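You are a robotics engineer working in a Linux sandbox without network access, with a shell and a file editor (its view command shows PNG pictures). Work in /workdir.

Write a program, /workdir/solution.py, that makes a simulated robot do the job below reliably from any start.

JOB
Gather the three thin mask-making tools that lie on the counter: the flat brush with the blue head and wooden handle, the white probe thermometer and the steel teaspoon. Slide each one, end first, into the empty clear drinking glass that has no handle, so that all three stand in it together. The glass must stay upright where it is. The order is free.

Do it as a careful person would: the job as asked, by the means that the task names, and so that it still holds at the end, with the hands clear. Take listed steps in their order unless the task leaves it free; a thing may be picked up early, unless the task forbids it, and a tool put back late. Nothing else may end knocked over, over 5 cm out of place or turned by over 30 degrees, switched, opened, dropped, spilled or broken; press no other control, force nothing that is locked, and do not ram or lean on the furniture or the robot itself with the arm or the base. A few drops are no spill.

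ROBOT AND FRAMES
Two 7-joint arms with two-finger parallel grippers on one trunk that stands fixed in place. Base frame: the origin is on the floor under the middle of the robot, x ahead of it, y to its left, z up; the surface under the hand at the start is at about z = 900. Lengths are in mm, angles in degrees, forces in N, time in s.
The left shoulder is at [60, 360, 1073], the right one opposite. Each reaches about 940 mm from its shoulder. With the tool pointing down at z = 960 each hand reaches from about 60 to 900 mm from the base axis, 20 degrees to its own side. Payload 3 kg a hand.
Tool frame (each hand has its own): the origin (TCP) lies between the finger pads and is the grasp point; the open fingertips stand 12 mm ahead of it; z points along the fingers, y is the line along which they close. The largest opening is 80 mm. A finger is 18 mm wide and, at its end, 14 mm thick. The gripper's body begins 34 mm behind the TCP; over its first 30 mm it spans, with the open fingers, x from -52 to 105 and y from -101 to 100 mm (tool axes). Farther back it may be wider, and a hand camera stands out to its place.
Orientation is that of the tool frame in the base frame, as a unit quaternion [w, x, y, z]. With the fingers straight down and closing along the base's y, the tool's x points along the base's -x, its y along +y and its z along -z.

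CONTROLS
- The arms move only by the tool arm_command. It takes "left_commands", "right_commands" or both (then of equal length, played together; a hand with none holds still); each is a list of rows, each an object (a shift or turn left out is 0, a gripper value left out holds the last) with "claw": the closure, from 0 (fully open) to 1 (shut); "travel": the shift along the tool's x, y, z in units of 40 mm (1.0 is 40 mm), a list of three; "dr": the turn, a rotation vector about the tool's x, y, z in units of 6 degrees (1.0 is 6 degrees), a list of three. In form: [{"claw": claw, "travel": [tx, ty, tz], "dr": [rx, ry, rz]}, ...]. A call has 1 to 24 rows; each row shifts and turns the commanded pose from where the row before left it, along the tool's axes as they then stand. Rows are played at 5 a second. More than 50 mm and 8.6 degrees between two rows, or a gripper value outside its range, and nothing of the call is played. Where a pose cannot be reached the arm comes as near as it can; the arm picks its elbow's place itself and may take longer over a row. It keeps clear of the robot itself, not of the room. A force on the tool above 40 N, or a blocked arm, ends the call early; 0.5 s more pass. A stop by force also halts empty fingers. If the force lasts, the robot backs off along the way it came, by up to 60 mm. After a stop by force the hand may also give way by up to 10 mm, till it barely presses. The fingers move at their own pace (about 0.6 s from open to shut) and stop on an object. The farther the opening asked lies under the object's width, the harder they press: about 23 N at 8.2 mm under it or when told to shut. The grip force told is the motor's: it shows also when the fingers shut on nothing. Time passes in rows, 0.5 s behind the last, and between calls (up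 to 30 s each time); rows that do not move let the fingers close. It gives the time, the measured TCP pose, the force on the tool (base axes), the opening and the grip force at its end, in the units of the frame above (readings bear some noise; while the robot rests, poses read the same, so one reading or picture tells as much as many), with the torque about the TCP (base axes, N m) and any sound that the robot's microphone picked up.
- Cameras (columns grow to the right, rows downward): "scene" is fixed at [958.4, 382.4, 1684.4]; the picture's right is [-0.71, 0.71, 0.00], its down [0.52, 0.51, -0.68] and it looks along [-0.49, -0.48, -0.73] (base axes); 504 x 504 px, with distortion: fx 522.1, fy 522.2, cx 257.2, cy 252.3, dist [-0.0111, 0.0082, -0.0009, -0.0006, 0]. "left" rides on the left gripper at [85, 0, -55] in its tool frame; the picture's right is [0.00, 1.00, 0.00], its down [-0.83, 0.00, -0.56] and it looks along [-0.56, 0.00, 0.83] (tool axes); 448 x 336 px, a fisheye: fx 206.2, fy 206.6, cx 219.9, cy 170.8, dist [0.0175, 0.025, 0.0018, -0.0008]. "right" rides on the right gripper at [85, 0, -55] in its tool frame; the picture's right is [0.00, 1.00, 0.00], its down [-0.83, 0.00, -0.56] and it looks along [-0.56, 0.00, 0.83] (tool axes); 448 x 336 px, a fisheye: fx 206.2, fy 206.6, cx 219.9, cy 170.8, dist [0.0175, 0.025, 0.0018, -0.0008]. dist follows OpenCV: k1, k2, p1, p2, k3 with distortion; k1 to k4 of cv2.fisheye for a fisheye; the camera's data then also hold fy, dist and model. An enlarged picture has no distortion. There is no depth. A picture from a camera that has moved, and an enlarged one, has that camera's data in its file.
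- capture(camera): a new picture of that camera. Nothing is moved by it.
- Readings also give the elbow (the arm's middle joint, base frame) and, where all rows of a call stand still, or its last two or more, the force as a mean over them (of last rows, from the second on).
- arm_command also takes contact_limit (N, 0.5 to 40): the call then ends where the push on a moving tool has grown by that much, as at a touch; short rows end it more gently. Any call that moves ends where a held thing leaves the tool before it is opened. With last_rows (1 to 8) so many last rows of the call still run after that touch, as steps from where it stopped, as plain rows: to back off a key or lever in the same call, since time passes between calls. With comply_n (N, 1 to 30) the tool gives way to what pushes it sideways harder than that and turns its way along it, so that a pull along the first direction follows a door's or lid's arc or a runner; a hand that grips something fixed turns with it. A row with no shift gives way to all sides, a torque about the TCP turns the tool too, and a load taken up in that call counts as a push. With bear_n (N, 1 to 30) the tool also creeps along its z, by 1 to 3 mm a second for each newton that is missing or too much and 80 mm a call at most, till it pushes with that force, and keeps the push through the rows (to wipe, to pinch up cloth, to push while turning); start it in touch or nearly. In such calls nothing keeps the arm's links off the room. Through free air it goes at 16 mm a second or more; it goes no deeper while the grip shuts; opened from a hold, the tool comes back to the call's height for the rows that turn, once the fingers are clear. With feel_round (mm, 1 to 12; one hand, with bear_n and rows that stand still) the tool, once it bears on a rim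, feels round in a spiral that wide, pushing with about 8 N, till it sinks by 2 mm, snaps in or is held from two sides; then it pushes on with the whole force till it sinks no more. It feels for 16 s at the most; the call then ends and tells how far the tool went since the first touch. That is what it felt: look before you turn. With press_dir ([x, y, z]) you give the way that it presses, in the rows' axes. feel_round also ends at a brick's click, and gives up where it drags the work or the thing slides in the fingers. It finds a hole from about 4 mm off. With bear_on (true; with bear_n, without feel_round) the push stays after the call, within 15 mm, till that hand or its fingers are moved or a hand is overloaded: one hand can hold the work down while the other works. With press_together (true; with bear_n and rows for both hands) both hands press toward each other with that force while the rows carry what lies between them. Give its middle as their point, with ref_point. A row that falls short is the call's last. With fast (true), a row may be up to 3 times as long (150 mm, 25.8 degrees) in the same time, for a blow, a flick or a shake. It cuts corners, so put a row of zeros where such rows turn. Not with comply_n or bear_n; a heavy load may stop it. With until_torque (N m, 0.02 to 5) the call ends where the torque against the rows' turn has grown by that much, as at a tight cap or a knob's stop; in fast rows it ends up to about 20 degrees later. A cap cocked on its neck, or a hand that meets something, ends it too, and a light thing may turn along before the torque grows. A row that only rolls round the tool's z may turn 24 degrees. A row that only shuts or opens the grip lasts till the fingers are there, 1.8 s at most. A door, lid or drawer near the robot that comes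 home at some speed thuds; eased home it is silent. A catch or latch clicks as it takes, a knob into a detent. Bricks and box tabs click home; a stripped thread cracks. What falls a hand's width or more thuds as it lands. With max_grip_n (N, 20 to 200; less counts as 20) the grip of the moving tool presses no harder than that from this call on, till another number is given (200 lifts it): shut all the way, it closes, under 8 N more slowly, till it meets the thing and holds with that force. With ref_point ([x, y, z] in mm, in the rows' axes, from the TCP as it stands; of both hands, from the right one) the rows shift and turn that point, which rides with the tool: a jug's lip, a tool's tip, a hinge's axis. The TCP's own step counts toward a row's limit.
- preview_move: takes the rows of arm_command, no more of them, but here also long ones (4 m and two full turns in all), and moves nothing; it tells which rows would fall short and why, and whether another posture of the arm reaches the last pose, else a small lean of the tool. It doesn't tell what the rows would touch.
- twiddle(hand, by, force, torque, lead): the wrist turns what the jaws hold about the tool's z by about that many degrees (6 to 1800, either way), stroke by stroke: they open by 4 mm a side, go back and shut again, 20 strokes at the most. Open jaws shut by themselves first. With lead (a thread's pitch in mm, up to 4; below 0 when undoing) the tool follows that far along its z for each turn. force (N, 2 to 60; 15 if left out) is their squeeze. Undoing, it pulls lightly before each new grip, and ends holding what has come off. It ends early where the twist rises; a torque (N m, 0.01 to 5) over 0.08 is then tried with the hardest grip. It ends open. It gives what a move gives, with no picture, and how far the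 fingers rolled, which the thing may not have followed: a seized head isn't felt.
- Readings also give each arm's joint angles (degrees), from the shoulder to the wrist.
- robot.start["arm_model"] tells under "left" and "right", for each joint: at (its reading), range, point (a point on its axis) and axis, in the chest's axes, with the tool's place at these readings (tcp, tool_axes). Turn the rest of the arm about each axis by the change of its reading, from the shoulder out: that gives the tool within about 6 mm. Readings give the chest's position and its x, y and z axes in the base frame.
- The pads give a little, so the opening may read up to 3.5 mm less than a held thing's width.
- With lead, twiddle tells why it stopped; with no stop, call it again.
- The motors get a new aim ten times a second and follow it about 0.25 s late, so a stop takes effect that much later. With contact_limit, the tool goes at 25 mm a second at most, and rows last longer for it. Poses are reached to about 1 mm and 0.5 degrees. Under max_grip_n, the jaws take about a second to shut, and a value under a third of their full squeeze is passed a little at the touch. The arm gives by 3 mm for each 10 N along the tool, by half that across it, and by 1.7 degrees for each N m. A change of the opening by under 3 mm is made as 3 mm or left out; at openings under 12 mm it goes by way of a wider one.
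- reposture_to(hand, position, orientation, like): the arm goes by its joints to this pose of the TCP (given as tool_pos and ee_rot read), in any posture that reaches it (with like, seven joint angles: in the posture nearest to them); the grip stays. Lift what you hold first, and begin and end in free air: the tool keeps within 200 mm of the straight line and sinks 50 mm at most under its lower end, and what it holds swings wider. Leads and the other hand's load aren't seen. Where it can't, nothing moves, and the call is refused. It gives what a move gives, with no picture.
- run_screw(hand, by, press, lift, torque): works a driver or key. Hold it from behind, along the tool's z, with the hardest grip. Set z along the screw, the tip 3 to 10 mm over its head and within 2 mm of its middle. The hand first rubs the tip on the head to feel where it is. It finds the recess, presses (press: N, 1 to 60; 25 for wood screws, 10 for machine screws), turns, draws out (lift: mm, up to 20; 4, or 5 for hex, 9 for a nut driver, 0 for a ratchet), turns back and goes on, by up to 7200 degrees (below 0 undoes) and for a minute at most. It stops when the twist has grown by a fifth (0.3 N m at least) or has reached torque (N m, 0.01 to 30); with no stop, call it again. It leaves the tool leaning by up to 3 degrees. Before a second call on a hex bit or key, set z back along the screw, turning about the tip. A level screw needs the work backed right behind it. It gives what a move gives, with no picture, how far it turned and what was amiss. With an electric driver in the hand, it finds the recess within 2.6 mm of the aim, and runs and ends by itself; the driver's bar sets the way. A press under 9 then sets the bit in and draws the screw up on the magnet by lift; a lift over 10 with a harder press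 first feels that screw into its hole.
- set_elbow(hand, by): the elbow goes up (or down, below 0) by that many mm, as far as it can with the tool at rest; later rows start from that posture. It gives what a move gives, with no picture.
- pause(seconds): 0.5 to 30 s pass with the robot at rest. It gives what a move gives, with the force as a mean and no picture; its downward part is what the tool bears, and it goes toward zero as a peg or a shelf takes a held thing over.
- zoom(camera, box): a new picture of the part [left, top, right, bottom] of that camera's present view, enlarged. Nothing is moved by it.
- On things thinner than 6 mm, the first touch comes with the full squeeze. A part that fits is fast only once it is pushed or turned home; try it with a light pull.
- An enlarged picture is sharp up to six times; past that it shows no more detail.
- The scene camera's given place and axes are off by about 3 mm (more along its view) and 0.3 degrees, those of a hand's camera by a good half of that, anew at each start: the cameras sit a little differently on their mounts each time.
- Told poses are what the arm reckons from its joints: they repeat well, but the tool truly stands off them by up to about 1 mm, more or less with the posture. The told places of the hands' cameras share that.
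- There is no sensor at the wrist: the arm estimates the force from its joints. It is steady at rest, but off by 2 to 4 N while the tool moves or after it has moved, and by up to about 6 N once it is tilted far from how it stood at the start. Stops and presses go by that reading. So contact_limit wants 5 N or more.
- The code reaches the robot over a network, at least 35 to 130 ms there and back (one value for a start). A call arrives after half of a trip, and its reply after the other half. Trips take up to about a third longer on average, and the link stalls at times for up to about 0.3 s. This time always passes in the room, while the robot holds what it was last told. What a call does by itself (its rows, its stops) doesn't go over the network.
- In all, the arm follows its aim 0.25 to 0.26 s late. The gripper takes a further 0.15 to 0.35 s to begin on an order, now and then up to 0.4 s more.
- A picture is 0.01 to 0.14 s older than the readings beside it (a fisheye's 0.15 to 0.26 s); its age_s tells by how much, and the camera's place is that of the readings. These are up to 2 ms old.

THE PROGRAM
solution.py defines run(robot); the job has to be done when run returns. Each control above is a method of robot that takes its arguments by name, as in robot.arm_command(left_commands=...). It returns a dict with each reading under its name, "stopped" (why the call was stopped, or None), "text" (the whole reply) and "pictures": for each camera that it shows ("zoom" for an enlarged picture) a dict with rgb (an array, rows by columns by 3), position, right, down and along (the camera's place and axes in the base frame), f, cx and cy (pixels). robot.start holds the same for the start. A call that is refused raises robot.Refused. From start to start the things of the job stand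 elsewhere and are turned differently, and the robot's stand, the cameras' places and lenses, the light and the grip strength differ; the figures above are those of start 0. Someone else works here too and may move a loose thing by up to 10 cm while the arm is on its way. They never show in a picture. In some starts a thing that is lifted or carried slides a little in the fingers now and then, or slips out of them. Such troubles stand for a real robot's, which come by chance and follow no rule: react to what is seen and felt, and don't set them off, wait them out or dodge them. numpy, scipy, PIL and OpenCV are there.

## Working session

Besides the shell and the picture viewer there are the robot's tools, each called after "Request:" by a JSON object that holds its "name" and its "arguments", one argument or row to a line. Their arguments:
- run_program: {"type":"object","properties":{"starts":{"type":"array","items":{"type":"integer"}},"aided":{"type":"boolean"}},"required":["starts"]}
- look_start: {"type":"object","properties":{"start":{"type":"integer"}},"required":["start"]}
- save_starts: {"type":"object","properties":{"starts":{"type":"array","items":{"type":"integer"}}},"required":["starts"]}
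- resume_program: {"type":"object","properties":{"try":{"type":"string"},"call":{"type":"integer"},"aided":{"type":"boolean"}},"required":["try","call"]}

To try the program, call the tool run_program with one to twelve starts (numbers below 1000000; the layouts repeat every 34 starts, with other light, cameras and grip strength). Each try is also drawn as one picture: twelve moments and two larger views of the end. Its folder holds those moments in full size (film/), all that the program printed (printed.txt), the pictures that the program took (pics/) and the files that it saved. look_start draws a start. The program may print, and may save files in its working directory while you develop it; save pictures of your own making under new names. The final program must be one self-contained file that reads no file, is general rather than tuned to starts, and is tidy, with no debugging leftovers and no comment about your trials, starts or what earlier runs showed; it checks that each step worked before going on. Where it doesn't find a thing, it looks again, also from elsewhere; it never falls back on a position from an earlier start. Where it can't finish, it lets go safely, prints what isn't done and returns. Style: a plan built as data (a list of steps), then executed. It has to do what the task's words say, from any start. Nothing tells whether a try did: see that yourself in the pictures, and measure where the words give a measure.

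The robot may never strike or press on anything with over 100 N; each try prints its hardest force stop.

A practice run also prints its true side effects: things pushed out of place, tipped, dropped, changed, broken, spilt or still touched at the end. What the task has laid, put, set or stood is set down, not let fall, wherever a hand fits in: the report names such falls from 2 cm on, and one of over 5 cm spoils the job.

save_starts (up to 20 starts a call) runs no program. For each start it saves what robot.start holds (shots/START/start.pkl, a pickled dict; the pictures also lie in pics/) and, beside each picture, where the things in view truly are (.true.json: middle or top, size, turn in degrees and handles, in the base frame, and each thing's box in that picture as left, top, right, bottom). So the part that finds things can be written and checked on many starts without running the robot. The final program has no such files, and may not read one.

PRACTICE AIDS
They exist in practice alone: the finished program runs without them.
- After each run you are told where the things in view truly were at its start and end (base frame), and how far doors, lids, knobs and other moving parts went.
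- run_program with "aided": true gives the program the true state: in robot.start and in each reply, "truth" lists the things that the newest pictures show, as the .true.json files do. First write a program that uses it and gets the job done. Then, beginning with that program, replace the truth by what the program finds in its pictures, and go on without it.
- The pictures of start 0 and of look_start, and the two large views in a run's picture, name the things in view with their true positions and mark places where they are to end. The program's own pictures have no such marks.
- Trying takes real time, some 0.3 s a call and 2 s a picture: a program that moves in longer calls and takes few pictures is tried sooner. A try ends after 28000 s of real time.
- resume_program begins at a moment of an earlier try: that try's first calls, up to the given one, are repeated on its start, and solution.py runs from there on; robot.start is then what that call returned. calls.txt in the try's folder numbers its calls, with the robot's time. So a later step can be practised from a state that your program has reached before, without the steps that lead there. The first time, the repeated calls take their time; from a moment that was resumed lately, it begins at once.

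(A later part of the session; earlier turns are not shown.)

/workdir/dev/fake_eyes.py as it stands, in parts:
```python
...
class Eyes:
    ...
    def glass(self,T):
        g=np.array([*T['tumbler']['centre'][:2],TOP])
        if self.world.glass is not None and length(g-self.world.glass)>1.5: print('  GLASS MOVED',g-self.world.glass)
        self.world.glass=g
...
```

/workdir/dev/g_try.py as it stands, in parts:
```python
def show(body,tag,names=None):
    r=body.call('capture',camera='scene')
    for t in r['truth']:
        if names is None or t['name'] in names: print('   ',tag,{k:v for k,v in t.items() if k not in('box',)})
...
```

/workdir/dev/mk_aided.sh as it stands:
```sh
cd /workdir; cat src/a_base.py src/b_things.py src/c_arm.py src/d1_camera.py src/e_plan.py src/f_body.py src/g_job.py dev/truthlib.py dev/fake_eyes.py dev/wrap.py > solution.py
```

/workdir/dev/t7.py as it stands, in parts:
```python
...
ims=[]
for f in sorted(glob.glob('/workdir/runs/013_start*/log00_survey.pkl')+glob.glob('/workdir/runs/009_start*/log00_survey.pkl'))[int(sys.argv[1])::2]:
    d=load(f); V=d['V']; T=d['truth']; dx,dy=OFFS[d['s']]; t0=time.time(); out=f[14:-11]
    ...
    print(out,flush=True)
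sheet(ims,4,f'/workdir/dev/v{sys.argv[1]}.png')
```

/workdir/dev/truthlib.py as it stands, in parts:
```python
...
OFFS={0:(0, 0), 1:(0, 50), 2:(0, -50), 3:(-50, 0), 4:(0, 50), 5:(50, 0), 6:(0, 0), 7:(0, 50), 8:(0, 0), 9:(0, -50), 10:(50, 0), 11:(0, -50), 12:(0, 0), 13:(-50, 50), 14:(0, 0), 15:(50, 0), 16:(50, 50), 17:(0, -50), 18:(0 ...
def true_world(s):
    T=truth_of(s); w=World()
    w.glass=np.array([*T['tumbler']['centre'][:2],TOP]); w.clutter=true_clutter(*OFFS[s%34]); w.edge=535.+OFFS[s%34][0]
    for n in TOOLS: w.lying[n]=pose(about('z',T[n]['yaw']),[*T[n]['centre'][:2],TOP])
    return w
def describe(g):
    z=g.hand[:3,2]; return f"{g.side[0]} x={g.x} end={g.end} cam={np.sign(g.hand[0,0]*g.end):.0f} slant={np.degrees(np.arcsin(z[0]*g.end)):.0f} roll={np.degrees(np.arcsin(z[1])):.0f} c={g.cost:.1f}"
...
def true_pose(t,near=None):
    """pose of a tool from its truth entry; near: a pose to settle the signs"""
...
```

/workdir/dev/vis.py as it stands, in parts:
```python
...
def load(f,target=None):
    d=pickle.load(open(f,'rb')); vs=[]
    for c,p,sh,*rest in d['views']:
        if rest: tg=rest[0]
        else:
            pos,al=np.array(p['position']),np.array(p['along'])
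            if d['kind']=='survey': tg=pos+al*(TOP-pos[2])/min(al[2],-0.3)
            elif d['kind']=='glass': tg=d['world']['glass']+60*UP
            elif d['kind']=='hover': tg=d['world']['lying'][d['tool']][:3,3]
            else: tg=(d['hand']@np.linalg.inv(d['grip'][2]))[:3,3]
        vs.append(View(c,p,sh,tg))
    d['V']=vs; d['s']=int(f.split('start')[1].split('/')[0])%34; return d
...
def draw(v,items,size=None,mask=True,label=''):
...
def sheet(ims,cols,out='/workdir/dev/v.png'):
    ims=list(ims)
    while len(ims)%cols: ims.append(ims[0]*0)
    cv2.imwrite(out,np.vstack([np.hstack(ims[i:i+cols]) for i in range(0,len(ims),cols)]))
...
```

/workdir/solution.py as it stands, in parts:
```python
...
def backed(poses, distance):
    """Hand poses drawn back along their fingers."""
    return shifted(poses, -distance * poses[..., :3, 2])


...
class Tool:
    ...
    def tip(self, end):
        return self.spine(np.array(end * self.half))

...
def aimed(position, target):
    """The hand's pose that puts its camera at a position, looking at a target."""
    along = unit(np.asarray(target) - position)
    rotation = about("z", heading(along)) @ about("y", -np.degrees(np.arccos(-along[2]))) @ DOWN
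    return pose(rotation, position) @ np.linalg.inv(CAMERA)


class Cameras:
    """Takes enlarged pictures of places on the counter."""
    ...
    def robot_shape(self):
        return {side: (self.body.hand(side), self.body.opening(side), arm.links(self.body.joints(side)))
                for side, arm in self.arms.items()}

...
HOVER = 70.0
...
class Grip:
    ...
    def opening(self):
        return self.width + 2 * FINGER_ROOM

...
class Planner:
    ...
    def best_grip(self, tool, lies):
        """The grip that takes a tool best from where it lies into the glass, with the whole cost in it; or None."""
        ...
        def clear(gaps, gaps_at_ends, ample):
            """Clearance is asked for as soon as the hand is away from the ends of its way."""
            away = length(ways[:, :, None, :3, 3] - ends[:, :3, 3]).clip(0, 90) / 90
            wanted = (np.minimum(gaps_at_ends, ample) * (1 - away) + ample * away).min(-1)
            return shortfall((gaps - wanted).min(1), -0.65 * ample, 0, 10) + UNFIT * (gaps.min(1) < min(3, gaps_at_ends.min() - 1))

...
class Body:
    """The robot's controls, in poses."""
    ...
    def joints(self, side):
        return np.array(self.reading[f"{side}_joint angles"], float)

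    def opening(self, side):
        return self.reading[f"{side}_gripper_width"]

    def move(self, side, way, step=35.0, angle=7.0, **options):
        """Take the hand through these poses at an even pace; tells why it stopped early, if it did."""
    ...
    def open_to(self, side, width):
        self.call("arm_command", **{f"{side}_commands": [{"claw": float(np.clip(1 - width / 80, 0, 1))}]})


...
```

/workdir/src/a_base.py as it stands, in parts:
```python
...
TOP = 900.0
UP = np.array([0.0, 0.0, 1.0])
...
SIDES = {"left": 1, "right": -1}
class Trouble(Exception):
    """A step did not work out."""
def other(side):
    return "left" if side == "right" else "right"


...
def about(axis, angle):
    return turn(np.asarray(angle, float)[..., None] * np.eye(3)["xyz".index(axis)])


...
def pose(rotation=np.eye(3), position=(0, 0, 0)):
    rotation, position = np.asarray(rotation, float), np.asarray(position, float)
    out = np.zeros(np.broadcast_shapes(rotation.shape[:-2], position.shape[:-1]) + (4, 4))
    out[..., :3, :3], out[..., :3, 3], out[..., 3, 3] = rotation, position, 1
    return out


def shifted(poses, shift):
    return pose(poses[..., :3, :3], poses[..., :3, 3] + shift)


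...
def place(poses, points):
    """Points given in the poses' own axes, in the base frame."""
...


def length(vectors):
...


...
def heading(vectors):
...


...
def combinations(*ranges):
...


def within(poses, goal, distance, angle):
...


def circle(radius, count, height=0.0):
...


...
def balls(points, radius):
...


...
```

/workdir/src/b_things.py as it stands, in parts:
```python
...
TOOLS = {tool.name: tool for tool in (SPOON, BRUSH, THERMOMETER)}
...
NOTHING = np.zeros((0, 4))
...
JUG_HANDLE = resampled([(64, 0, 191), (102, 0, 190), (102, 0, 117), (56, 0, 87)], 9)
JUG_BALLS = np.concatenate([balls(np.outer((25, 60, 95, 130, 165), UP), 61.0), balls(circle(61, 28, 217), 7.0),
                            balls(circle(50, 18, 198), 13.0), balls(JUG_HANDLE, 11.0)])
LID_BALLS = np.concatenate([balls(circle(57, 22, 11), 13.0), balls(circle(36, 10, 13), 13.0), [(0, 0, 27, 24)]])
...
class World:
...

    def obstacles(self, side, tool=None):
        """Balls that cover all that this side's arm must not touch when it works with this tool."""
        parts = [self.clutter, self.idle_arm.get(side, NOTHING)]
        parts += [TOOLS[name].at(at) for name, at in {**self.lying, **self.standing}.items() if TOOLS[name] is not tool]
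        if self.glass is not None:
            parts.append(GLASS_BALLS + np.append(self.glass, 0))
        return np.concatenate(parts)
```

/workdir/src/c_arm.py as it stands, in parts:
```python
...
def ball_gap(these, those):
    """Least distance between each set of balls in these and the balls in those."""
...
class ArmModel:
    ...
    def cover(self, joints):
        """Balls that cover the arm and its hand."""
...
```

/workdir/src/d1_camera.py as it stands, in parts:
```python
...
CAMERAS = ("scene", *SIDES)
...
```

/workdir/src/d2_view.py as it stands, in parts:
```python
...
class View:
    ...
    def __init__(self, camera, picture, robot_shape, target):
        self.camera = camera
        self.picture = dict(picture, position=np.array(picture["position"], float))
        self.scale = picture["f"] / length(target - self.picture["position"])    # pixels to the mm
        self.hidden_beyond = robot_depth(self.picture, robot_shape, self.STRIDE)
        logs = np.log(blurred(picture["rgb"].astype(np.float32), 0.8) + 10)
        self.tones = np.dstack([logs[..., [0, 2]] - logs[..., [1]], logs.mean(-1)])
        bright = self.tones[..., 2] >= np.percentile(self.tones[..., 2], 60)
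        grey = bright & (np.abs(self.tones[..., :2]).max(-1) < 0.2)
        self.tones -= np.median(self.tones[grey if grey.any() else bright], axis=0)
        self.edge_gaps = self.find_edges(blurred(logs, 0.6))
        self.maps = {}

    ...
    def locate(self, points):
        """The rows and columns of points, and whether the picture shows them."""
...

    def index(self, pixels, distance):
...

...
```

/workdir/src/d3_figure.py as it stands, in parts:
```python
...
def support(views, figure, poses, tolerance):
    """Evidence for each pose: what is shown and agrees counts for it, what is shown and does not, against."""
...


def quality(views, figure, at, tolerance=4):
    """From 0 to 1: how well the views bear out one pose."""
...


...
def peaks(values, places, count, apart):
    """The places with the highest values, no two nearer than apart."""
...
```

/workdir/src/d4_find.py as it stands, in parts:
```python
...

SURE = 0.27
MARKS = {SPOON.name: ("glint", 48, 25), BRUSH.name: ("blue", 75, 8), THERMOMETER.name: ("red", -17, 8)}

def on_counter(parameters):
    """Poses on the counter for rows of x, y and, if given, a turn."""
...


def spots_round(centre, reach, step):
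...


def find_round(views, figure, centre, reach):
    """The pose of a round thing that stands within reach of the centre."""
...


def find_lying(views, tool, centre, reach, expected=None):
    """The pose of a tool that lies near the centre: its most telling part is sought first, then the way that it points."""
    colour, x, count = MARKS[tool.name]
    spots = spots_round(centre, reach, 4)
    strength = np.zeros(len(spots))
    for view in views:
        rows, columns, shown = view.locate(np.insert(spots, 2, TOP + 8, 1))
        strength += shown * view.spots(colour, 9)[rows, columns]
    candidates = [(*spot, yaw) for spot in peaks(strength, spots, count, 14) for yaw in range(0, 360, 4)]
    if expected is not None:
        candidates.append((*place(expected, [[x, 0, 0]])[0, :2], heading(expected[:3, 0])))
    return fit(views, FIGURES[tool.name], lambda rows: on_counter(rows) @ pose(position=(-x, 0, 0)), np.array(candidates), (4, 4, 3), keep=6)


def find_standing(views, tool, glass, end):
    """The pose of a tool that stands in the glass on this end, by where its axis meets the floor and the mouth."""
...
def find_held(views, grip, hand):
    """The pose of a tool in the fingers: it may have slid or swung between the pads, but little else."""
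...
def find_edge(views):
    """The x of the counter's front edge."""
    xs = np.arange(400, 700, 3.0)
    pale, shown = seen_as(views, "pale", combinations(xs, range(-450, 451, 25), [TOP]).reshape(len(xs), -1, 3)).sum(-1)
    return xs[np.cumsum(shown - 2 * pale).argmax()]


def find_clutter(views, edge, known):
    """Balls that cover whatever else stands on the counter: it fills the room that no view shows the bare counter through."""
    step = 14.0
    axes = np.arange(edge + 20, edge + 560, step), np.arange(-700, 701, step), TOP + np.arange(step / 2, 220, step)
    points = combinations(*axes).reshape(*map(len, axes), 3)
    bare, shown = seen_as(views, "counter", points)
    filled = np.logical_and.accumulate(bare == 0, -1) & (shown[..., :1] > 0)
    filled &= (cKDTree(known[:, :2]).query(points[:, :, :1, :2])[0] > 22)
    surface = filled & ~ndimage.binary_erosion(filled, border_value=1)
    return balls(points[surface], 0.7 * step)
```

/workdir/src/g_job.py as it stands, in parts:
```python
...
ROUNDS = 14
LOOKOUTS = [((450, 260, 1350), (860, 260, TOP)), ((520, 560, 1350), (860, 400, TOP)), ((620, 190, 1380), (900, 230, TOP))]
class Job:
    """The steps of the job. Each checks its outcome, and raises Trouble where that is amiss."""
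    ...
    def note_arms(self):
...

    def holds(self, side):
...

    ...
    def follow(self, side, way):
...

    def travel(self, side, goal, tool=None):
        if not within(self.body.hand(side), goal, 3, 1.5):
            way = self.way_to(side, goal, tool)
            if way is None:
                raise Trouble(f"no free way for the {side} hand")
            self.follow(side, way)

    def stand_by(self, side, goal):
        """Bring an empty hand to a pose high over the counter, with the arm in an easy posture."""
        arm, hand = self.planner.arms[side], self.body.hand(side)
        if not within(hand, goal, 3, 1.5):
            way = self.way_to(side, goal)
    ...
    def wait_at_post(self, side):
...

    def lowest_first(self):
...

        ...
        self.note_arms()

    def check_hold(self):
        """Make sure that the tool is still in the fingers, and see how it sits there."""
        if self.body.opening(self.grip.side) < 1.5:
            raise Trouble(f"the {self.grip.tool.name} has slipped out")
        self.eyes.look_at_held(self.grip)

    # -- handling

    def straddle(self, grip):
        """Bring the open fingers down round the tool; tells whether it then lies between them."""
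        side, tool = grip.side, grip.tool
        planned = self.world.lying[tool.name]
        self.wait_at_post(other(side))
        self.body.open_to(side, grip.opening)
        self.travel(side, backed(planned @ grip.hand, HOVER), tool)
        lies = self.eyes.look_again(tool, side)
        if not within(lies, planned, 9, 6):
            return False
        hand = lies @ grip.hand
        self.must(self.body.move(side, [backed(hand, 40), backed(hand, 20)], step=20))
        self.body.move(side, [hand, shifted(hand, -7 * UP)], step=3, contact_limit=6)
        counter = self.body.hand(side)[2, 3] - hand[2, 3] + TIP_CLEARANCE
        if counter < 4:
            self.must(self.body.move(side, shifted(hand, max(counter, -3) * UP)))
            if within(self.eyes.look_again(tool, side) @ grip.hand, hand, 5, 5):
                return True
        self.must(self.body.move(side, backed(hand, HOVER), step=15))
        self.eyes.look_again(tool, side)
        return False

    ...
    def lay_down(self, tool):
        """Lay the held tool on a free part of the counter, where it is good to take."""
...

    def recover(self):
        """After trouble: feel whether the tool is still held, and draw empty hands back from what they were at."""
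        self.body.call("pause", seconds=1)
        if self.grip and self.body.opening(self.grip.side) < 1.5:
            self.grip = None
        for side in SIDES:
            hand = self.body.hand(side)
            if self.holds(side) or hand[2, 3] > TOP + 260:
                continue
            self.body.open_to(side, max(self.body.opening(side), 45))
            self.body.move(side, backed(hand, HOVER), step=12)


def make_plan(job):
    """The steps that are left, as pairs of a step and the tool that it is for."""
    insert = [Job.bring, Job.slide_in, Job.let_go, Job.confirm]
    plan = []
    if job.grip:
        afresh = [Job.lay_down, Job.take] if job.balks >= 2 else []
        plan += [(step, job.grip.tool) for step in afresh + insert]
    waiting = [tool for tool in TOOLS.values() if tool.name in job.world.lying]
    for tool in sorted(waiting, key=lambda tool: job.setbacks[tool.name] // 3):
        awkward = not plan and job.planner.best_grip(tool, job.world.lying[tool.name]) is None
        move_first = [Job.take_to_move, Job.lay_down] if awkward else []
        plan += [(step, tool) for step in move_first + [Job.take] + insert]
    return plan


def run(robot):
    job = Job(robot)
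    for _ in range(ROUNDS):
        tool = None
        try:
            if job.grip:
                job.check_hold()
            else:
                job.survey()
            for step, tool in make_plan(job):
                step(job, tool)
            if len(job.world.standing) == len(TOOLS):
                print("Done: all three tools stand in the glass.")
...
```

View /workdir/dev/v.png

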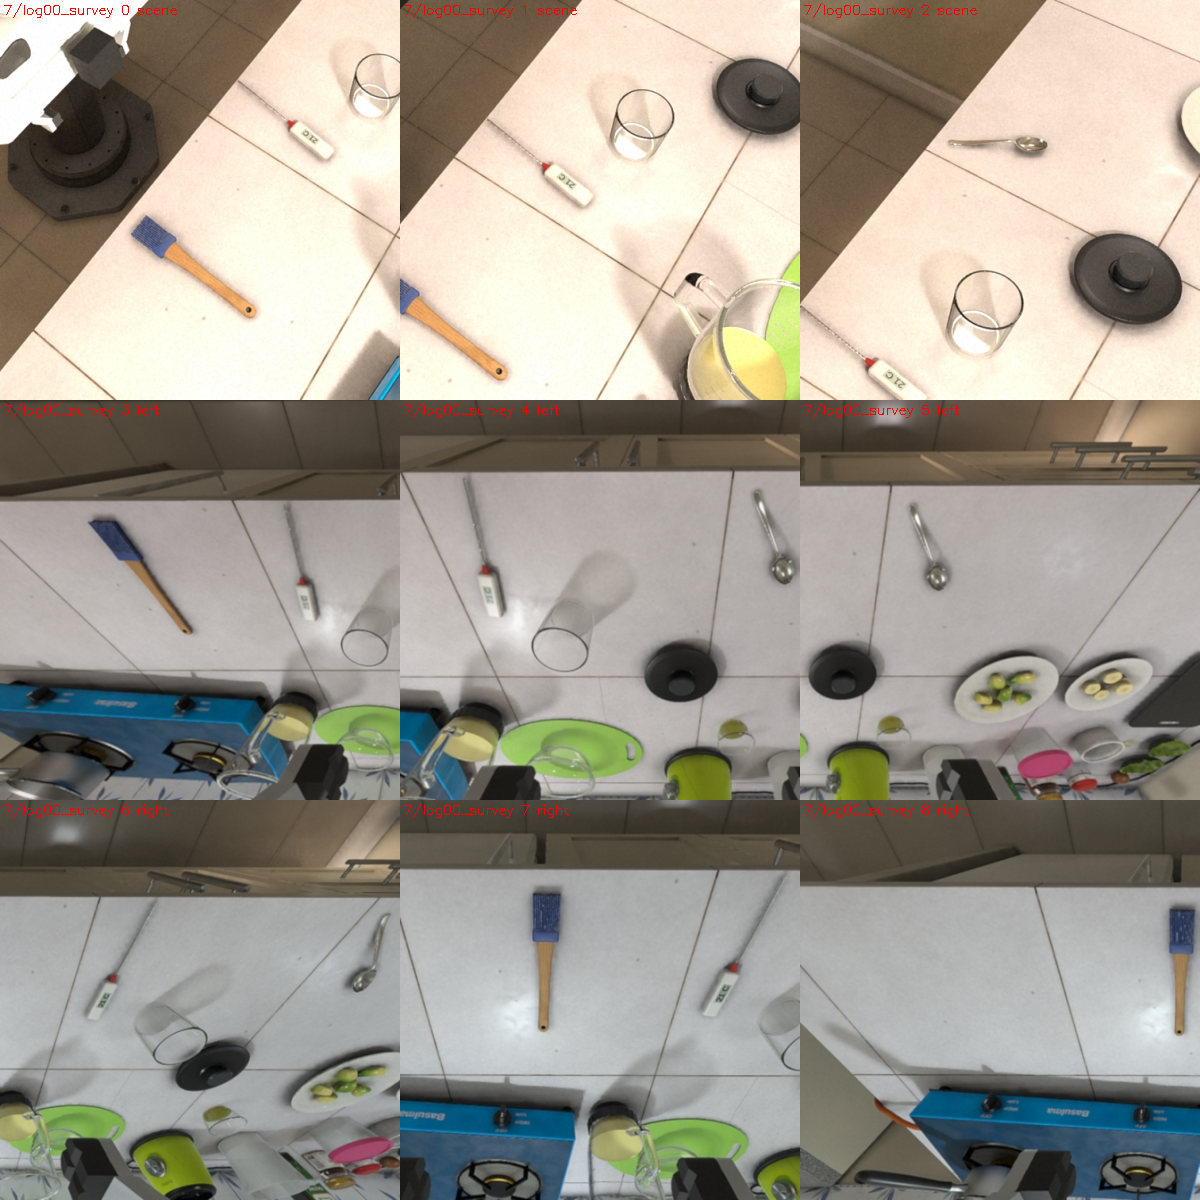

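```bash
cd /workdir; python3 - <<'E'
import re
p='src/d4_find.py'; s=open(p).read()
s=s.replace('''SURE = 0.27
MARKS''','''MARKS''')
s=s.replace('''def find_lying(views, tool, centre, reach, expected=None):
    """The pose of a tool that lies near the centre: its most telling part is sought first, then the way that it points."""
    colour, x, count = MARKS[tool.name]
    spots = spots_round(centre, reach, 4)
    strength = np.zeros(len(spots))
    for view in views:
        rows, columns, shown = view.locate(np.insert(spots, 2, TOP + 8, 1))
        strength += shown * view.spots(colour, 9)[rows, columns]
    candidates = [(*spot, yaw) for spot in peaks(strength, spots, count, 14) for yaw in range(0, 360, 4)]
    if expected is not None:
        candidates.append((*place(expected, [[x, 0, 0]])[0, :2], heading(expected[:3, 0])))
    return fit(views, FIGURES[tool.name], lambda rows: on_counter(rows) @ pose(position=(-x, 0, 0)), np.array(candidates), (4, 4, 3), keep=6)
''','''def find_handle(views, jug):
    """The jug's pose, turned so that its handle is along x."""
    turns = jug @ pose(about("z", np.arange(0, 360, 3.0)))
    return turns[support(views, HANDLE_FIGURE, turns, 6).argmax()]


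def mark_of(tool, lies):
    return place(lies, np.array([[MARKS[tool.name][1], 0, 0]]))[0, :2]


def find_lying(views, tool, spots, expected=None):
    """The pose of a lying tool: its most telling part is sought among the spots, then the way that it points."""
    colour, x, count = MARKS[tool.name]
    strength = np.zeros(len(spots))
    for view in views:
        rows, columns, shown = view.locate(np.insert(spots, 2, TOP + 8, 1))
        strength += shown * view.spots(colour, 9)[rows, columns]
    candidates = [(*spot, yaw) for spot in peaks(strength, spots, count, 14) for yaw in range(0, 360, 4)]
    if expected is not None:
        candidates.append((*mark_of(tool, expected), heading(expected[:3, 0])))
    return fit(views, FIGURES[tool.name], lambda rows: on_counter(rows) @ pose(position=(-x, 0, 0)),
               np.array(candidates), (4, 4, 3), keep=6)


def find_between_fingers(views, grip, lies):
    """The pose of a tool that the open fingers stand round, if it has hardly moved."""
    pivot = pose(position=(grip.x, 0, 0))

    def posed(rows):
        return lies @ pivot @ shifted(on_counter(rows), -TOP * UP) @ np.linalg.inv(pivot)

    candidates = combinations(range(-24, 25, 6), range(-16, 17, 4), range(-15, 16, 3))
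    return fit(views, FIGURES[grip.tool.name], posed, candidates, (3, 2, 2),
               lambda rows: 0.03 * np.log1p(((rows / (5, 3, 3)) ** 2).sum(1)))
''')
open(p,'w').write(s)
E
cat > src/d5_eyes.py <<'E'


# ---------------------------------------------------------------- keeping track of the counter

# The quality that a sighting needs: of a thing that is sought, and of one that is known to be there.
SURE, LIKELY = 0.3, 0.18


class Eyes:
    """Keeps the world up to date from pictures."""

    def __init__(self, cameras, world):
        self.cameras, self.world = cameras, world
        self.errors = {}            # camera: where it stood, and by how much it misplaced the glass from there
        self.ends = {}              # tool's name: the end that it was last carried forward with
        self.confirmed = set()      # the tools that have been seen to stand in the glass

    def corrected(self, views):
        for view in views:
            stood, error = self.errors.get(view.camera, (view.eye, 0))
            view.picture["position"] = view.eye - error * (length(view.eye - stood) < 30)
        return views

    def look(self, cameras, centre, radius):
        return self.corrected(self.cameras.views(cameras, [centre], radius))

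    def place_glass(self, views, centre, reach):
        """Place the glass by all cameras, trusting the hands' most, and note how far each is off. Tells if it is seen."""
        guess, sightings = find_round(views, GLASS_FIGURE, centre, reach), {}
        for camera in CAMERAS:
            own = [view for view in views if view.camera == camera]
            seen = find_round(own, GLASS_FIGURE, guess[:2, 3], (18, 18))
            if quality(own, GLASS_FIGURE, seen) > SURE:
                sightings[camera] = own[0].eye, seen[:3, 3] + own[0].eye - own[0].picture["position"]
        if len(sightings) < 2:
            return False
        weights = [1 if camera in SIDES else 0.1 for camera in sightings]
        self.world.glass = np.average([seen for _, seen in sightings.values()], 0, weights)
        self.errors.update({camera: (eye, seen - self.world.glass) for camera, (eye, seen) in sightings.items()})
        self.corrected(views)
        return True

    def survey(self):
        """Look over the counter in front of the robot. Tells whether the glass is seen."""
        world = self.world
        views = self.cameras.views(["scene"], [(740, y, TOP + 30) for y in (-360, 0, 360)], 290)
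        for side, sign in SIDES.items():
            views += self.cameras.views([side], [(730, sign * y, TOP + 30) for y in (-70, 200, 470)], 270)
        world.edge = find_edge(views)
        middle, reach = (world.edge + 250, 0), (260, 620)
        guess = find_round(self.corrected(views), GLASS_FIGURE, middle, reach)
        if not self.place_glass(self.look(CAMERAS, guess[:3, 3] + 50 * UP, 120), guess[:2, 3], (18, 18)):
            return False
        world.clutter = find_kitchenware(self.corrected(views), middle, reach)
        for name, tool in TOOLS.items():
            if name not in world.lying and name not in world.standing:
                self.seek(tool, views, spots_round(middle, reach, 4))
        world.clutter = np.concatenate([world.clutter, find_clutter(views, world.edge, world.obstacles())])
        return True

    def seek(self, tool, views, spots):
        """Look for a tool on the counter, and check in closer views what seems to be it. Tells whether it is found."""
        taken = self.world.obstacles(tool=tool)
        taken = taken[taken[:, 2] - taken[:, 3] < TOP + 20]
        spots = spots[ball_gap(balls(np.insert(spots, 2, TOP + 8, 1)[:, None], 0.0), taken) > 5]
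        for _ in range(3):
            guess = find_lying(views, tool, spots)
            close = self.look(CAMERAS, guess[:3, 3], tool.half + 35)
            lies = find_lying(close, tool, spots_round(mark_of(tool, guess), (20, 20), 4), guess)
            if quality(close, FIGURES[tool.name], lies) > SURE:
                self.world.lying[tool.name] = lies
                return True
            spots = spots[length(spots - mark_of(tool, guess)) > 30]
        return False

    def look_again(self, tool, side):
        """Where a tool lies, by the camera of the hand above it; all cameras search if it has been moved."""
        last = self.world.lying[tool.name]
        views = self.cameras.views([side], [last[:3, 3]], 190)
        lies = find_lying(views, tool, spots_round(last[:2, 3], (190, 190), 4), last)
        if within(lies, last, 15, 8) and quality(views, FIGURES[tool.name], lies) > SURE:
            self.world.lying[tool.name] = lies
        elif not self.seek(tool, self.look(CAMERAS, last[:3, 3], 240), spots_round(last[:2, 3], (220, 220), 4)):
            raise Trouble(f"the {tool.name} is no longer to be seen where it lay")
        return self.world.lying[tool.name]

    def straddled(self, grip):
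        """Whether the tool still lies between the open fingers."""
        last = self.world.lying[grip.tool.name]
        views = self.cameras.views([grip.side], [last[:3, 3]], 190)
        lies = find_between_fingers(views, grip, last)
        along, across, _ = np.abs((lies @ grip.hand - last @ grip.hand)[:3, 3] @ last[:3, :3])
        return along < 12 and across < 6 and quality(views, FIGURES[grip.tool.name], lies) > LIKELY

    def look_at_held(self, grip, hand):
        """See how the tool sits in the fingers. Tells whether it is seen there."""
        middle = (hand @ np.linalg.inv(grip.hand))[:3, 3]
        views = self.look(["scene", other(grip.side)], middle, 140) + self.cameras.views([grip.side], [middle], 300)
        at = find_held(views, grip, hand)
        self.ends[grip.tool.name] = grip.end
        if quality(views, FIGURES[grip.tool.name], at) < LIKELY:
            return False
        grip.hand = np.linalg.inv(at) @ hand
        return True

    def glass_unmoved(self):
        views = self.look(CAMERAS, self.world.glass + 50 * UP, 120)
        seen = find_round(views, GLASS_FIGURE, self.world.glass[:2], (45, 45))
        return length(seen[:3, 3] - self.world.glass) < 7 and quality(views, GLASS_FIGURE, seen) > LIKELY

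    def inspect_glass(self):
        """See where the glass is and what stands in it."""
        world = self.world
        for _ in range(3):
            last = world.glass
            views = self.look(CAMERAS, last + 90 * UP, 150)
            if not self.place_glass(views, last[:2], (110, 110)):
                raise Trouble("the glass is no longer to be seen where it stood")
            if length(world.glass - last) < 25:
                break
        for name, end in self.ends.items():
            if name not in world.lying:
                world.standing.pop(name, None)
                at = find_standing(views, TOOLS[name], world.glass, end)
                if quality(views, FIGURES[name], at) > (LIKELY if name in self.confirmed else SURE):
                    world.standing[name] = at
        self.confirmed = set(world.standing)
E
python3 - <<'E'
p='/workdir/src/d4_find.py'; s=open(p).read()
s=s.replace('''def find_handle(views, jug):
    """The jug's pose, turned so that its handle is along x."""
    turns = jug @ pose(about("z", np.arange(0, 360, 3.0)))
    return turns[support(views, HANDLE_FIGURE, turns, 6).argmax()]
''','''def find_kitchenware(views, centre, reach):
    """Balls that cover the blender's jug and its lid, where they are seen."""
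    lid, jug = (find_round(views, figure, centre, reach) for figure in (LID_FIGURE, JUG_FIGURE))
    turns = jug @ pose(about("z", np.arange(0, 360, 3.0)))
    jug = turns[support(views, HANDLE_FIGURE, turns, 6).argmax()]
    return np.concatenate([NOTHING] + [balls(place(at, cover[:, :3]), cover[:, 3]) for at, figure, cover
                                       in ((lid, LID_FIGURE, LID_BALLS), (jug, JUG_FIGURE, JUG_BALLS))
                                       if quality(views, figure, at) > 0.2])
''')
open(p,'w').write(s)
p='/workdir/src/d2_view.py'; s=open(p).read()
s=s.replace('''        self.picture = dict(picture, position=np.array(picture["position"], float))
        self.scale = picture["f"] / length(target - self.picture["position"])    # pixels to the mm''','''        self.eye = np.array(picture["position"], float)         # the camera's place as told
        self.picture = dict(picture, position=self.eye)
        self.scale = picture["f"] / length(target - self.eye)   # pixels to the mm''')
open(p,'w').write(s)
p='/workdir/src/b_things.py'; s=open(p).read()
s=s.replace("def obstacles(self, side, tool=None):","def obstacles(self, side=None, tool=None):")
open(p,'w').write(s)
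E
cat > dev/t12.py <<'E'
from vis import *
np.set_printoptions(precision=0,suppress=True,linewidth=200)
ims=[]
for f in sorted(glob.glob('/workdir/runs/013_start*/log00_survey.pkl')+glob.glob('/workdir/runs/009_start*/log00_survey.pkl'))[int(sys.argv[1])::2]:
    d=load(f); V=d['V']; T=d['truth']; dx,dy=OFFS[d['s']]; t0=time.time(); out=f[14:-11]
    w=true_world(d['s']); E=Eyes(None,w); e=find_edge(V); w.edge=e
    ok=E.place_glass(V,(e+250,0),(260,620)); t1=time.time()
    w.clutter=K=find_kitchenware(V,(e+250,0),(260,620)); t2=time.time()
    C=find_clutter(V,e,w.obstacles()); t3=time.time()
    n=len(LID_BALLS); h=K[-len(JUG_HANDLE):,:2].mean(0)-K[n,:2]
    print(out,ok,'edge',e-535-dx,'glass',(w.glass[:2]-T['tumbler']['centre'][:2]),'lid',K[n-1,:2]-[855+dx,250+dy],'jug',K[n,:2]-[981+dx,-172+dy],round(heading(h)),len(K),len(C),f'{t1-t0:.1f} {t2-t1:.1f} {t3-t2:.1f}',flush=True)
    im=np.full((400,800,3),255,np.uint8); P=lambda p:(int(400-p[1]*0.55),int(390-(p[0]-480)*0.55))
    for b in C[np.argsort(C[:,2])]: cv2.circle(im,P(b),int(b[3]*0.55),(int(255-(b[2]-900)),int(200-(b[2]-900)*0.9),int(min(255,(b[2]-900)*1.2))),-1)
    for b in w.obstacles(): cv2.circle(im,P(b),int(b[3]*0.55),(0,0,0),1)
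    cv2.line(im,P((e,700)),P((e,-700)),(0,0,255)); cv2.putText(im,out,(3,14),0,0.45,(0,0,255),1); ims.append(im)
sheet(ims[:6],2,f'/workdir/dev/v{sys.argv[1]}.png')
E
cd dev; export OMP_NUM_THREADS=1 OPENBLAS_NUM_THREADS=1; (python3 t12.py 0 > o1.txt 2>&1 &  python3 t12.py 1 > o2.txt 2>&1; wait); cat o1.txt o2.txt
```

```text
009_start0/log00 True edge -6.0 glass [ 2. -3.] lid [-1. -2.] jug [7. 3.] 168 103 1769 4.9 3.4 0.1
009_start2/log00 True edge -6.0 glass [1. 0.] lid [ 1. -0.] jug [1. 0.] 165 103 1695 3.6 4.9 0.2
009_start5/log00 True edge -8.0 glass [2. 3.] lid [-2.  1.] jug [6. 5.] 168 103 1758 4.7 4.8 0.1
013_start10/log00 True edge -8.0 glass [1. 1.] lid [-0. -0.] jug [10.  2.] 168 103 1571 3.9 4.4 0.2
013_start13/log00 True edge -10.0 glass [-1. -1.] lid [-3. -2.] jug [-1. -3.] 165 103 1529 3.7 4.2 0.1
013_start16/log00 True edge -5.0 glass [ 0. -1.] lid [ 0. -1.] jug [-2. -0.] 162 103 1600 2.6 4.2 0.1
013_start7/log00 True edge -6.0 glass [-1.  4.] lid [-0.  4.] jug [3. 0.] 165 103 1749 3.6 4.8 0.2
009_start1/log00 True edge -6.0 glass [-0. -3.] lid [-1. -6.] jug [-1. -1.] 171 103 2062 4.6 3.0 0.1
009_start3/log00 True edge -10.0 glass [-2.  2.] lid [-2. -1.] jug [-0.  1.] 165 103 1819 2.6 4.1 0.1
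009_start6/log00 True edge -9.0 glass [-1.  1.] lid [-1.  1.] jug [4. 0.] 159 103 1650 4.0 5.1 0.2
013_start11/log00 True edge -9.0 glass [-1. -1.] lid [2. 0.] jug [10. -2.] 165 103 1453 4.0 6.2 0.3
013_start14/log00 True edge -9.0 glass [-1. -2.] lid [-0. -4.] jug [ 3. -1.] 165 103 1587 4.6 5.0 0.2
013_start28/log00 True edge -5.0 glass [-1. -1.] lid [-1.  0.] jug [-1.  1.] 168 103 1449 4.2 4.5 0.2
013_start8/log00 True edge -6.0 glass [ 1. -4.] lid [ 2. -3.] jug [-5.  1.] 168 103 1556 4.3 7.1 0.3
```

View /workdir/dev/v0.png

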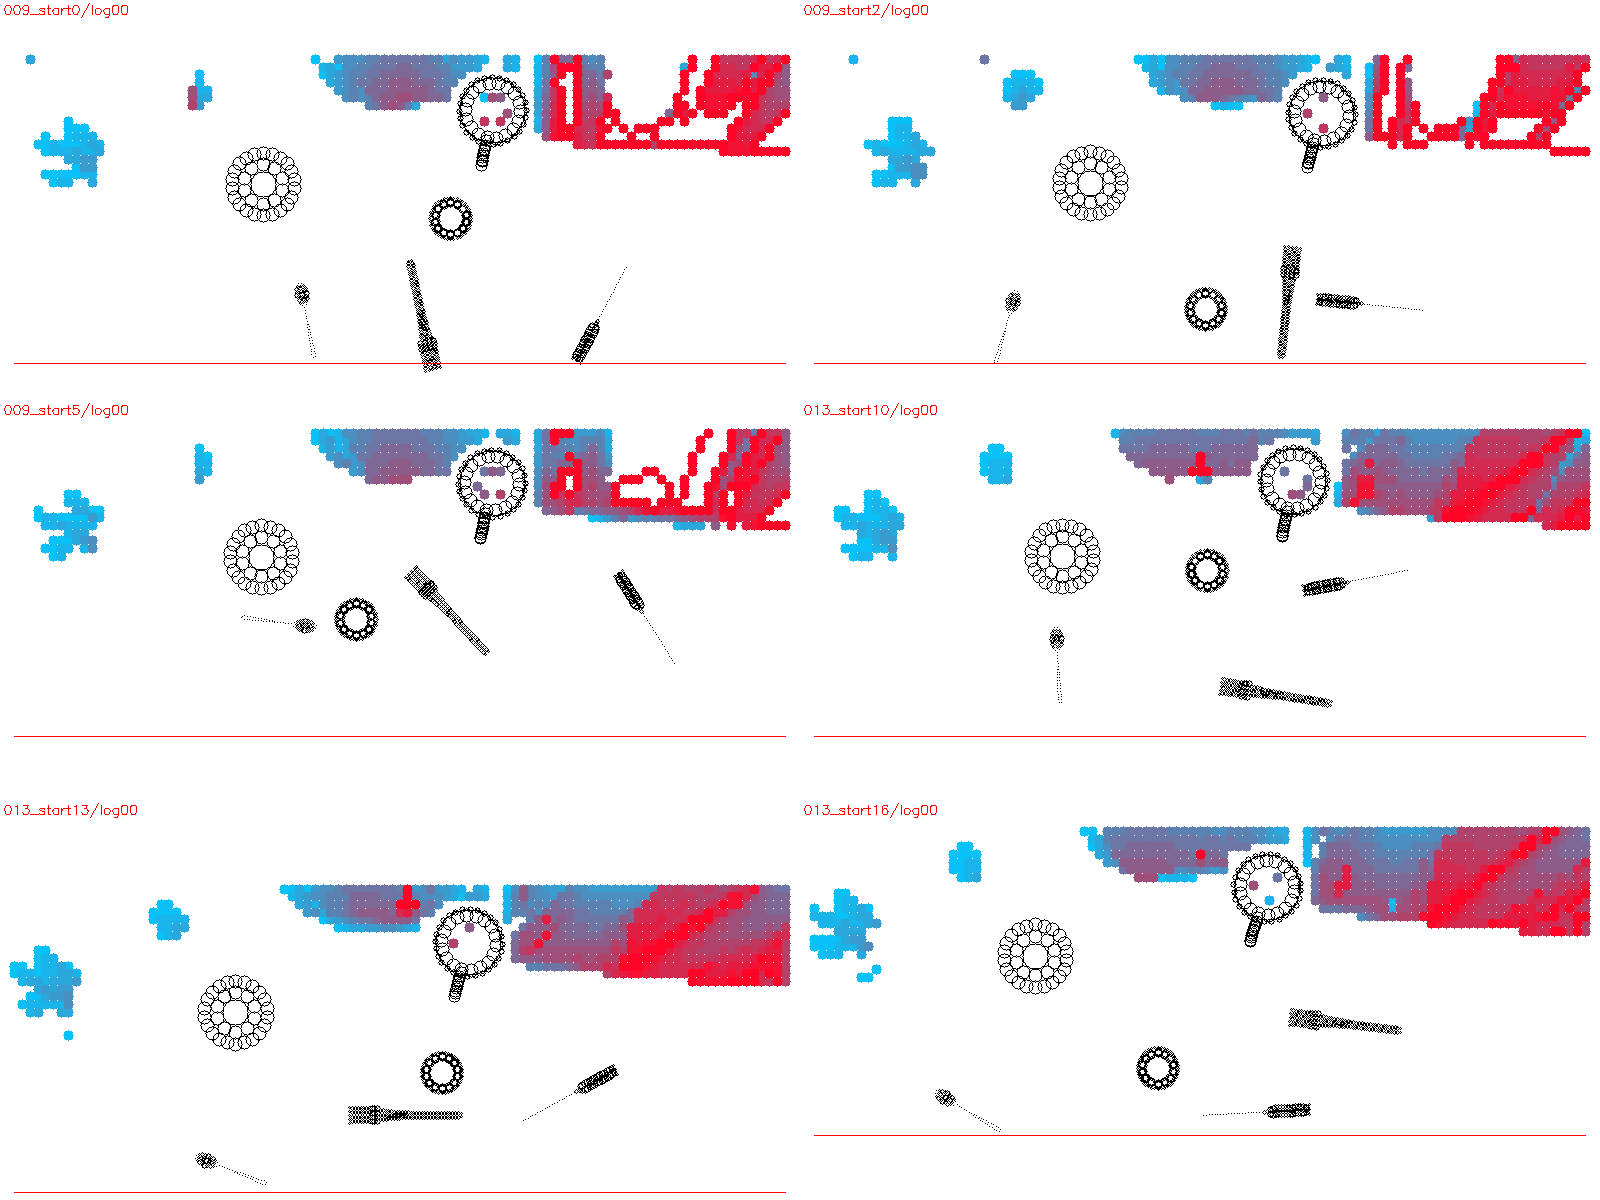

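```bash
cd /workdir; python3 - <<'E'
p='src/d4_find.py'; s=open(p).read()
s=s.replace('''    step = 14.0
    axes = np.arange(edge + 20, edge + 560, step), np.arange(-700, 701, step), TOP + np.arange(step / 2, 220, step)''','''    step = 20.0
    axes = np.arange(edge + 25, edge + 520, step), np.arange(-700, 701, step), TOP + np.arange(step / 3, 220, step)''')
s=s.replace("return xs[np.cumsum(shown - 2 * pale).argmax()]","return xs[np.cumsum(shown - 2 * pale).argmax() + 2]")
s=s.replace("    return xs[np.cumsum(shown - 2 * pale).argmax() + 2]","    return xs[np.cumsum(shown - 2 * pale).argmax()] + 7")
open(p,'w').write(s)

p='src/g_job.py'; s=open(p).read()
a=s.index("    def survey(self):"); b=s.index("    # -- handling")
s=s[:a]+'''    def survey(self):
        """Find the glass, the tools and all that stands round them, from other places too if need be."""
        self.world.lying.clear()
        for lookout, target in LOOKOUTS:
            for side in self.lowest_first():
                mirror = np.array([1, SIDES[side], 1])
                self.stand_by(side, aimed(lookout * mirror, target * mirror))
            if self.eyes.survey():
                self.inspect_glass()
                if len(self.world.lying) + len(self.world.standing) == len(TOOLS):
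                    return
        if self.world.glass is None:
            raise Trouble("the glass is not to be seen")

    def inspect_glass(self):
        for side in self.lowest_first():
            self.wait_at_post(side)
        self.eyes.inspect_glass()
        self.note_arms()

    def check_hold(self):
        """Make sure that the tool is still in the fingers. Tells whether it can be seen how it sits there."""
        if self.body.opening(self.grip.side) < 1.5:
            raise Trouble(f"the {self.grip.tool.name} has slipped out")
        return self.eyes.look_at_held(self.grip, self.body.hand(self.grip.side))

'''+s[b:]
s=s.replace("if within(self.eyes.look_again(tool, side) @ grip.hand, hand, 5, 5):","if self.eyes.straddled(grip):")
s=s.replace('''            self.follow(side, way)
            self.check_hold()
        raise Trouble(f"the {tool.name} does not stay put in the fingers")''','''            self.follow(side, way)
            if not self.eyes.glass_unmoved():
                self.eyes.inspect_glass()
            if not self.check_hold():
                raise Trouble(f"the {tool.name} cannot be made out in the fingers")
        raise Trouble(f"the {tool.name} does not stay put in the fingers")''')
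a=s.index("    def recover(self):")
s=s[:a]+'''    def recover(self):
        """Feel whether a tool is still held, and draw empty hands back from what they were at."""
        self.body.call("pause", seconds=1)
        if self.grip and self.body.opening(self.grip.side) < 1.5:
            self.grip = None
        for side in SIDES:
            hand = self.body.hand(side)
            if not self.holds(side) and hand[2, 3] < TOP + 260:
                self.body.open_to(side, max(self.body.opening(side), 45))
                self.body.move(side, backed(hand, HOVER), step=12)

    def take_stock(self):
        self.recover()
        if self.grip:
            self.check_hold()
        else:
            self.survey()

    def give_up(self):
        """Put down what is still held and take the hands away."""
        self.recover()
        if self.grip:
            self.lay_down(self.grip.tool)
        if self.world.glass is not None:
            self.inspect_glass()


def make_plan(job):
    """The steps that are left, as pairs of a step and the tool that it is for."""
    insert = [Job.bring, Job.slide_in, Job.let_go, Job.confirm]
    plan = []
    if job.grip:
        afresh = [Job.lay_down, Job.take] if job.balks >= 2 else []
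        plan += [(step, job.grip.tool) for step in afresh + insert]
    waiting = [tool for tool in TOOLS.values() if tool.name in job.world.lying]
    for tool in sorted(waiting, key=lambda tool: job.setbacks[tool.name] // 3):
        awkward = not plan and job.planner.best_grip(tool, job.world.lying[tool.name]) is None
        move_first = [Job.take_to_move, Job.lay_down] if awkward else []
        plan += [(step, tool) for step in move_first + [Job.take] + insert]
    return plan


def run(robot):
    job = Job(robot)
    for _ in range(ROUNDS):
        tool = None
        try:
            job.take_stock()
            for step, tool in make_plan(job):
                step(job, tool)
        except Trouble as trouble:
            print(f"Trouble: {trouble}")
            job.setbacks[tool and tool.name] += 1
            continue
        if len(job.world.standing) == len(TOOLS):
            print("Done: all three tools stand in the glass.")
            return
    try:
        job.give_up()
    except Trouble as trouble:
        print(f"Trouble: {trouble}")
    print("Not seen to stand in the glass:", ", ".join(name for name in TOOLS if name not in job.world.standing))
'''
open(p,'w').write(s)
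E
cat > dev/spy.py <<'E'


# ======== development harness: logs what the eyes saw, against the truth where there is one
import traceback
np.set_printoptions(precision=0,suppress=True,linewidth=200)
class Spy: T={}; n=0; views=[]; Q=[]; body=None; depth=0; save=True
def say(*a): print(f"{Spy.body.reading['time_s']:5.0f}",*a)
_call=Body.call
def call(self,control,**k):
    Spy.body=self; r=_call(self,control,**k)
    for t in r.get('truth') or []: Spy.T[t['name']]=t
    if r.get('stopped') and 'contact_limit' not in k: say('  STOP',r['stopped'])
    return r
Body.call=call
_shoot=Cameras.shoot
def shoot(self,cam,centre,r):
    v=_shoot(self,cam,centre,r)
    if v is not None: Spy.views.append((v,self.robot_shape(),centre))
    return v
Cameras.shoot=shoot
_quality=quality
def quality(views,figure,at,tolerance=4):
    q=_quality(views,figure,at,tolerance); nm=[k[:5] for k,f in FIGURES.items() if f is figure]
    Spy.Q.append((nm[0] if nm else 'G' if figure is GLASS_FIGURE else 'K',q,at)); return q
def cen(P,t): return place(P,np.array([[0,0,t['size'][2]/2]]))[0]
def err(nm,at):
    if nm=='G' and 'tumbler' in Spy.T: return f"({length(at[:2,3]-Spy.T['tumbler']['centre'][:2]):.0f})"
    for n,t in Spy.T.items():
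        if n[:5]==nm: return f"({length(cen(at,t)-t['centre']):.0f})"
    return ''
def spied(name):
    f=getattr(Eyes,name)
    def g(self,*a):
        if Spy.depth==0: Spy.views=[]; Spy.Q=[]
        before=pickle.dumps(vars(self.world)); Spy.depth+=1; out='X'; t0=time.process_time()
        grip=next((x for x in a if isinstance(x,Grip)),None); tool=grip.tool if grip else next((x for x in a if isinstance(x,Tool)),None)
        g0=grip and (grip.side,grip.x,grip.end,grip.hand.copy())
        try: out=f(self,*a); return out
        finally:
            Spy.depth-=1; extra=''
            if name=='look_at_held':
                at=a[1]@np.linalg.inv(grip.hand); old=a[1]@np.linalg.inv(g0[3]); tip=lambda P:place(P,tool.tip(grip.end)[None])[0]
                extra=f"{describe(grip)[:30]} w{Spy.body.opening(grip.side):.0f} tipmoved {length(tip(at)-tip(old)):.0f}"
                if tool.name in Spy.T: extra+=f" tiperr {(tip(at)-tip(true_pose(Spy.T[tool.name],at)))@a[1][:3,:3]}"
            if name in ('inspect_glass','survey') and self.world.glass is not None: extra='glass'+err('G',pose(position=self.world.glass))+f" lying {len(self.world.lying)} standing {len(self.world.standing)}"
            if name=='survey': extra+=f' edge {self.world.edge:.0f} clutter {len(self.world.clutter)}'
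            say(f"{Spy.n:02d} {name}",'' if isinstance(out,np.ndarray) or out is None else out,' '.join(f'{n}{q:.2f}{err(n,at)}' for n,q,at in Spy.Q),extra,f'cpu{time.process_time()-t0:.0f}')
            if Spy.save:
                pickle.dump(dict(kind=name,views=[(v.camera,dict(v.picture,rgb=cv2.imencode('.png',v.picture['rgb'])[1]),sh,c) for v,sh,c in Spy.views],truth=dict(Spy.T),world=pickle.loads(before),after=dict(vars(self.world)),Q=Spy.Q,tool=tool and tool.name,grip=g0,hands={s:Spy.body.hand(s) for s in SIDES},joints={s:Spy.body.joints(s) for s in SIDES}),open(f'log{Spy.n:02d}_{name}.pkl','wb'))
            Spy.n+=1
    setattr(Eyes,name,g)
for _n in ('survey','look_again','straddled','look_at_held','glass_unmoved','inspect_glass'): spied(_n)
_run=run
def run(robot):
    try: _run(robot)
    except Exception: print(traceback.format_exc())
    print('\n'*3000)
E
cat > dev/mk.sh <<'E'
cd /workdir
if [ "$1" = final ]; then cat src/*.py > solution.py; else cat src/*.py dev/truthlib.py dev/spy.py > solution.py; fi
python3 -c "import ast;ast.parse(open('/workdir/solution.py').read())"
E
python3 - <<'E'
p='/workdir/dev/vis.py'; s=open(p).read()
s=s.replace("        if rest: tg=rest[0]\n","        if p['rgb'].ndim<3: p['rgb']=cv2.imdecode(p['rgb'],1)\n        if rest: tg=rest[0]\n")
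open(p,'w').write(s)
E
cat > dev/show.py <<'E'
# usage: show.py size cols pkl[:i,j]...   draws the views with the fitted figures
from vis import *
size,cols=int(sys.argv[1]),int(sys.argv[2]); ims=[]
FG={n[:5]:f for n,f in FIGURES.items()}; FG['G']=GLASS_FIGURE
for f in sys.argv[3:]:
    sel=None
    if ':' in f: f,sel=f.split(':'); sel=[int(x) for x in sel.split(',')]
    d=load(f)
    for i,v in enumerate(d['V']):
        if sel and i not in sel: continue
        items=[] if __import__('os').environ.get('RAW') else [(FG[n],at,(0,0,255) if n!='G' else (0,160,0)) for n,q,at in d.get('Q',[]) if n in FG]
        ims.append(draw(v,items,size,mask=not __import__('os').environ.get('RAW'),label=f"{f.split('start')[-1][:-4]} {i} {v.camera}"))
sheet(ims,cols)
E
sh dev/mk.sh; cat dev/t3.py; python3 -m pyflakes --version
```

```text
import sys; sys.path.insert(0,'/workdir')
from solution import *
for s in map(int,sys.argv[1:]):
    st=pickle.load(open(f'/workdir/shots/{s}/start.pkl','rb')); w=true_world(s); P=Planner(st,w)
    for tool in TOOLS.values():
        t0=time.time(); g=P.best_grip(tool,w.lying[tool.name])
        if g is None:
            g=P.shifting_grip(tool,w.lying[tool.name]); print(s,tool.name[:5],'SHIFT',g and describe(g))
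            if g is None: continue
            r=P.best_rests(g)[0]; print('   rest',r[:2,3],heading(r[:3,0])); w.lying[tool.name]=r; g=P.best_grip(tool,r)
        print(s,tool.name[:5],describe(g),round(time.time()-t0,1))
        w.standing[tool.name]=P.insertions(g,P.slides(tool,g.end))[0][1][-1]; del w.lying[tool.name]
python3.13: No module named pyflakes
```

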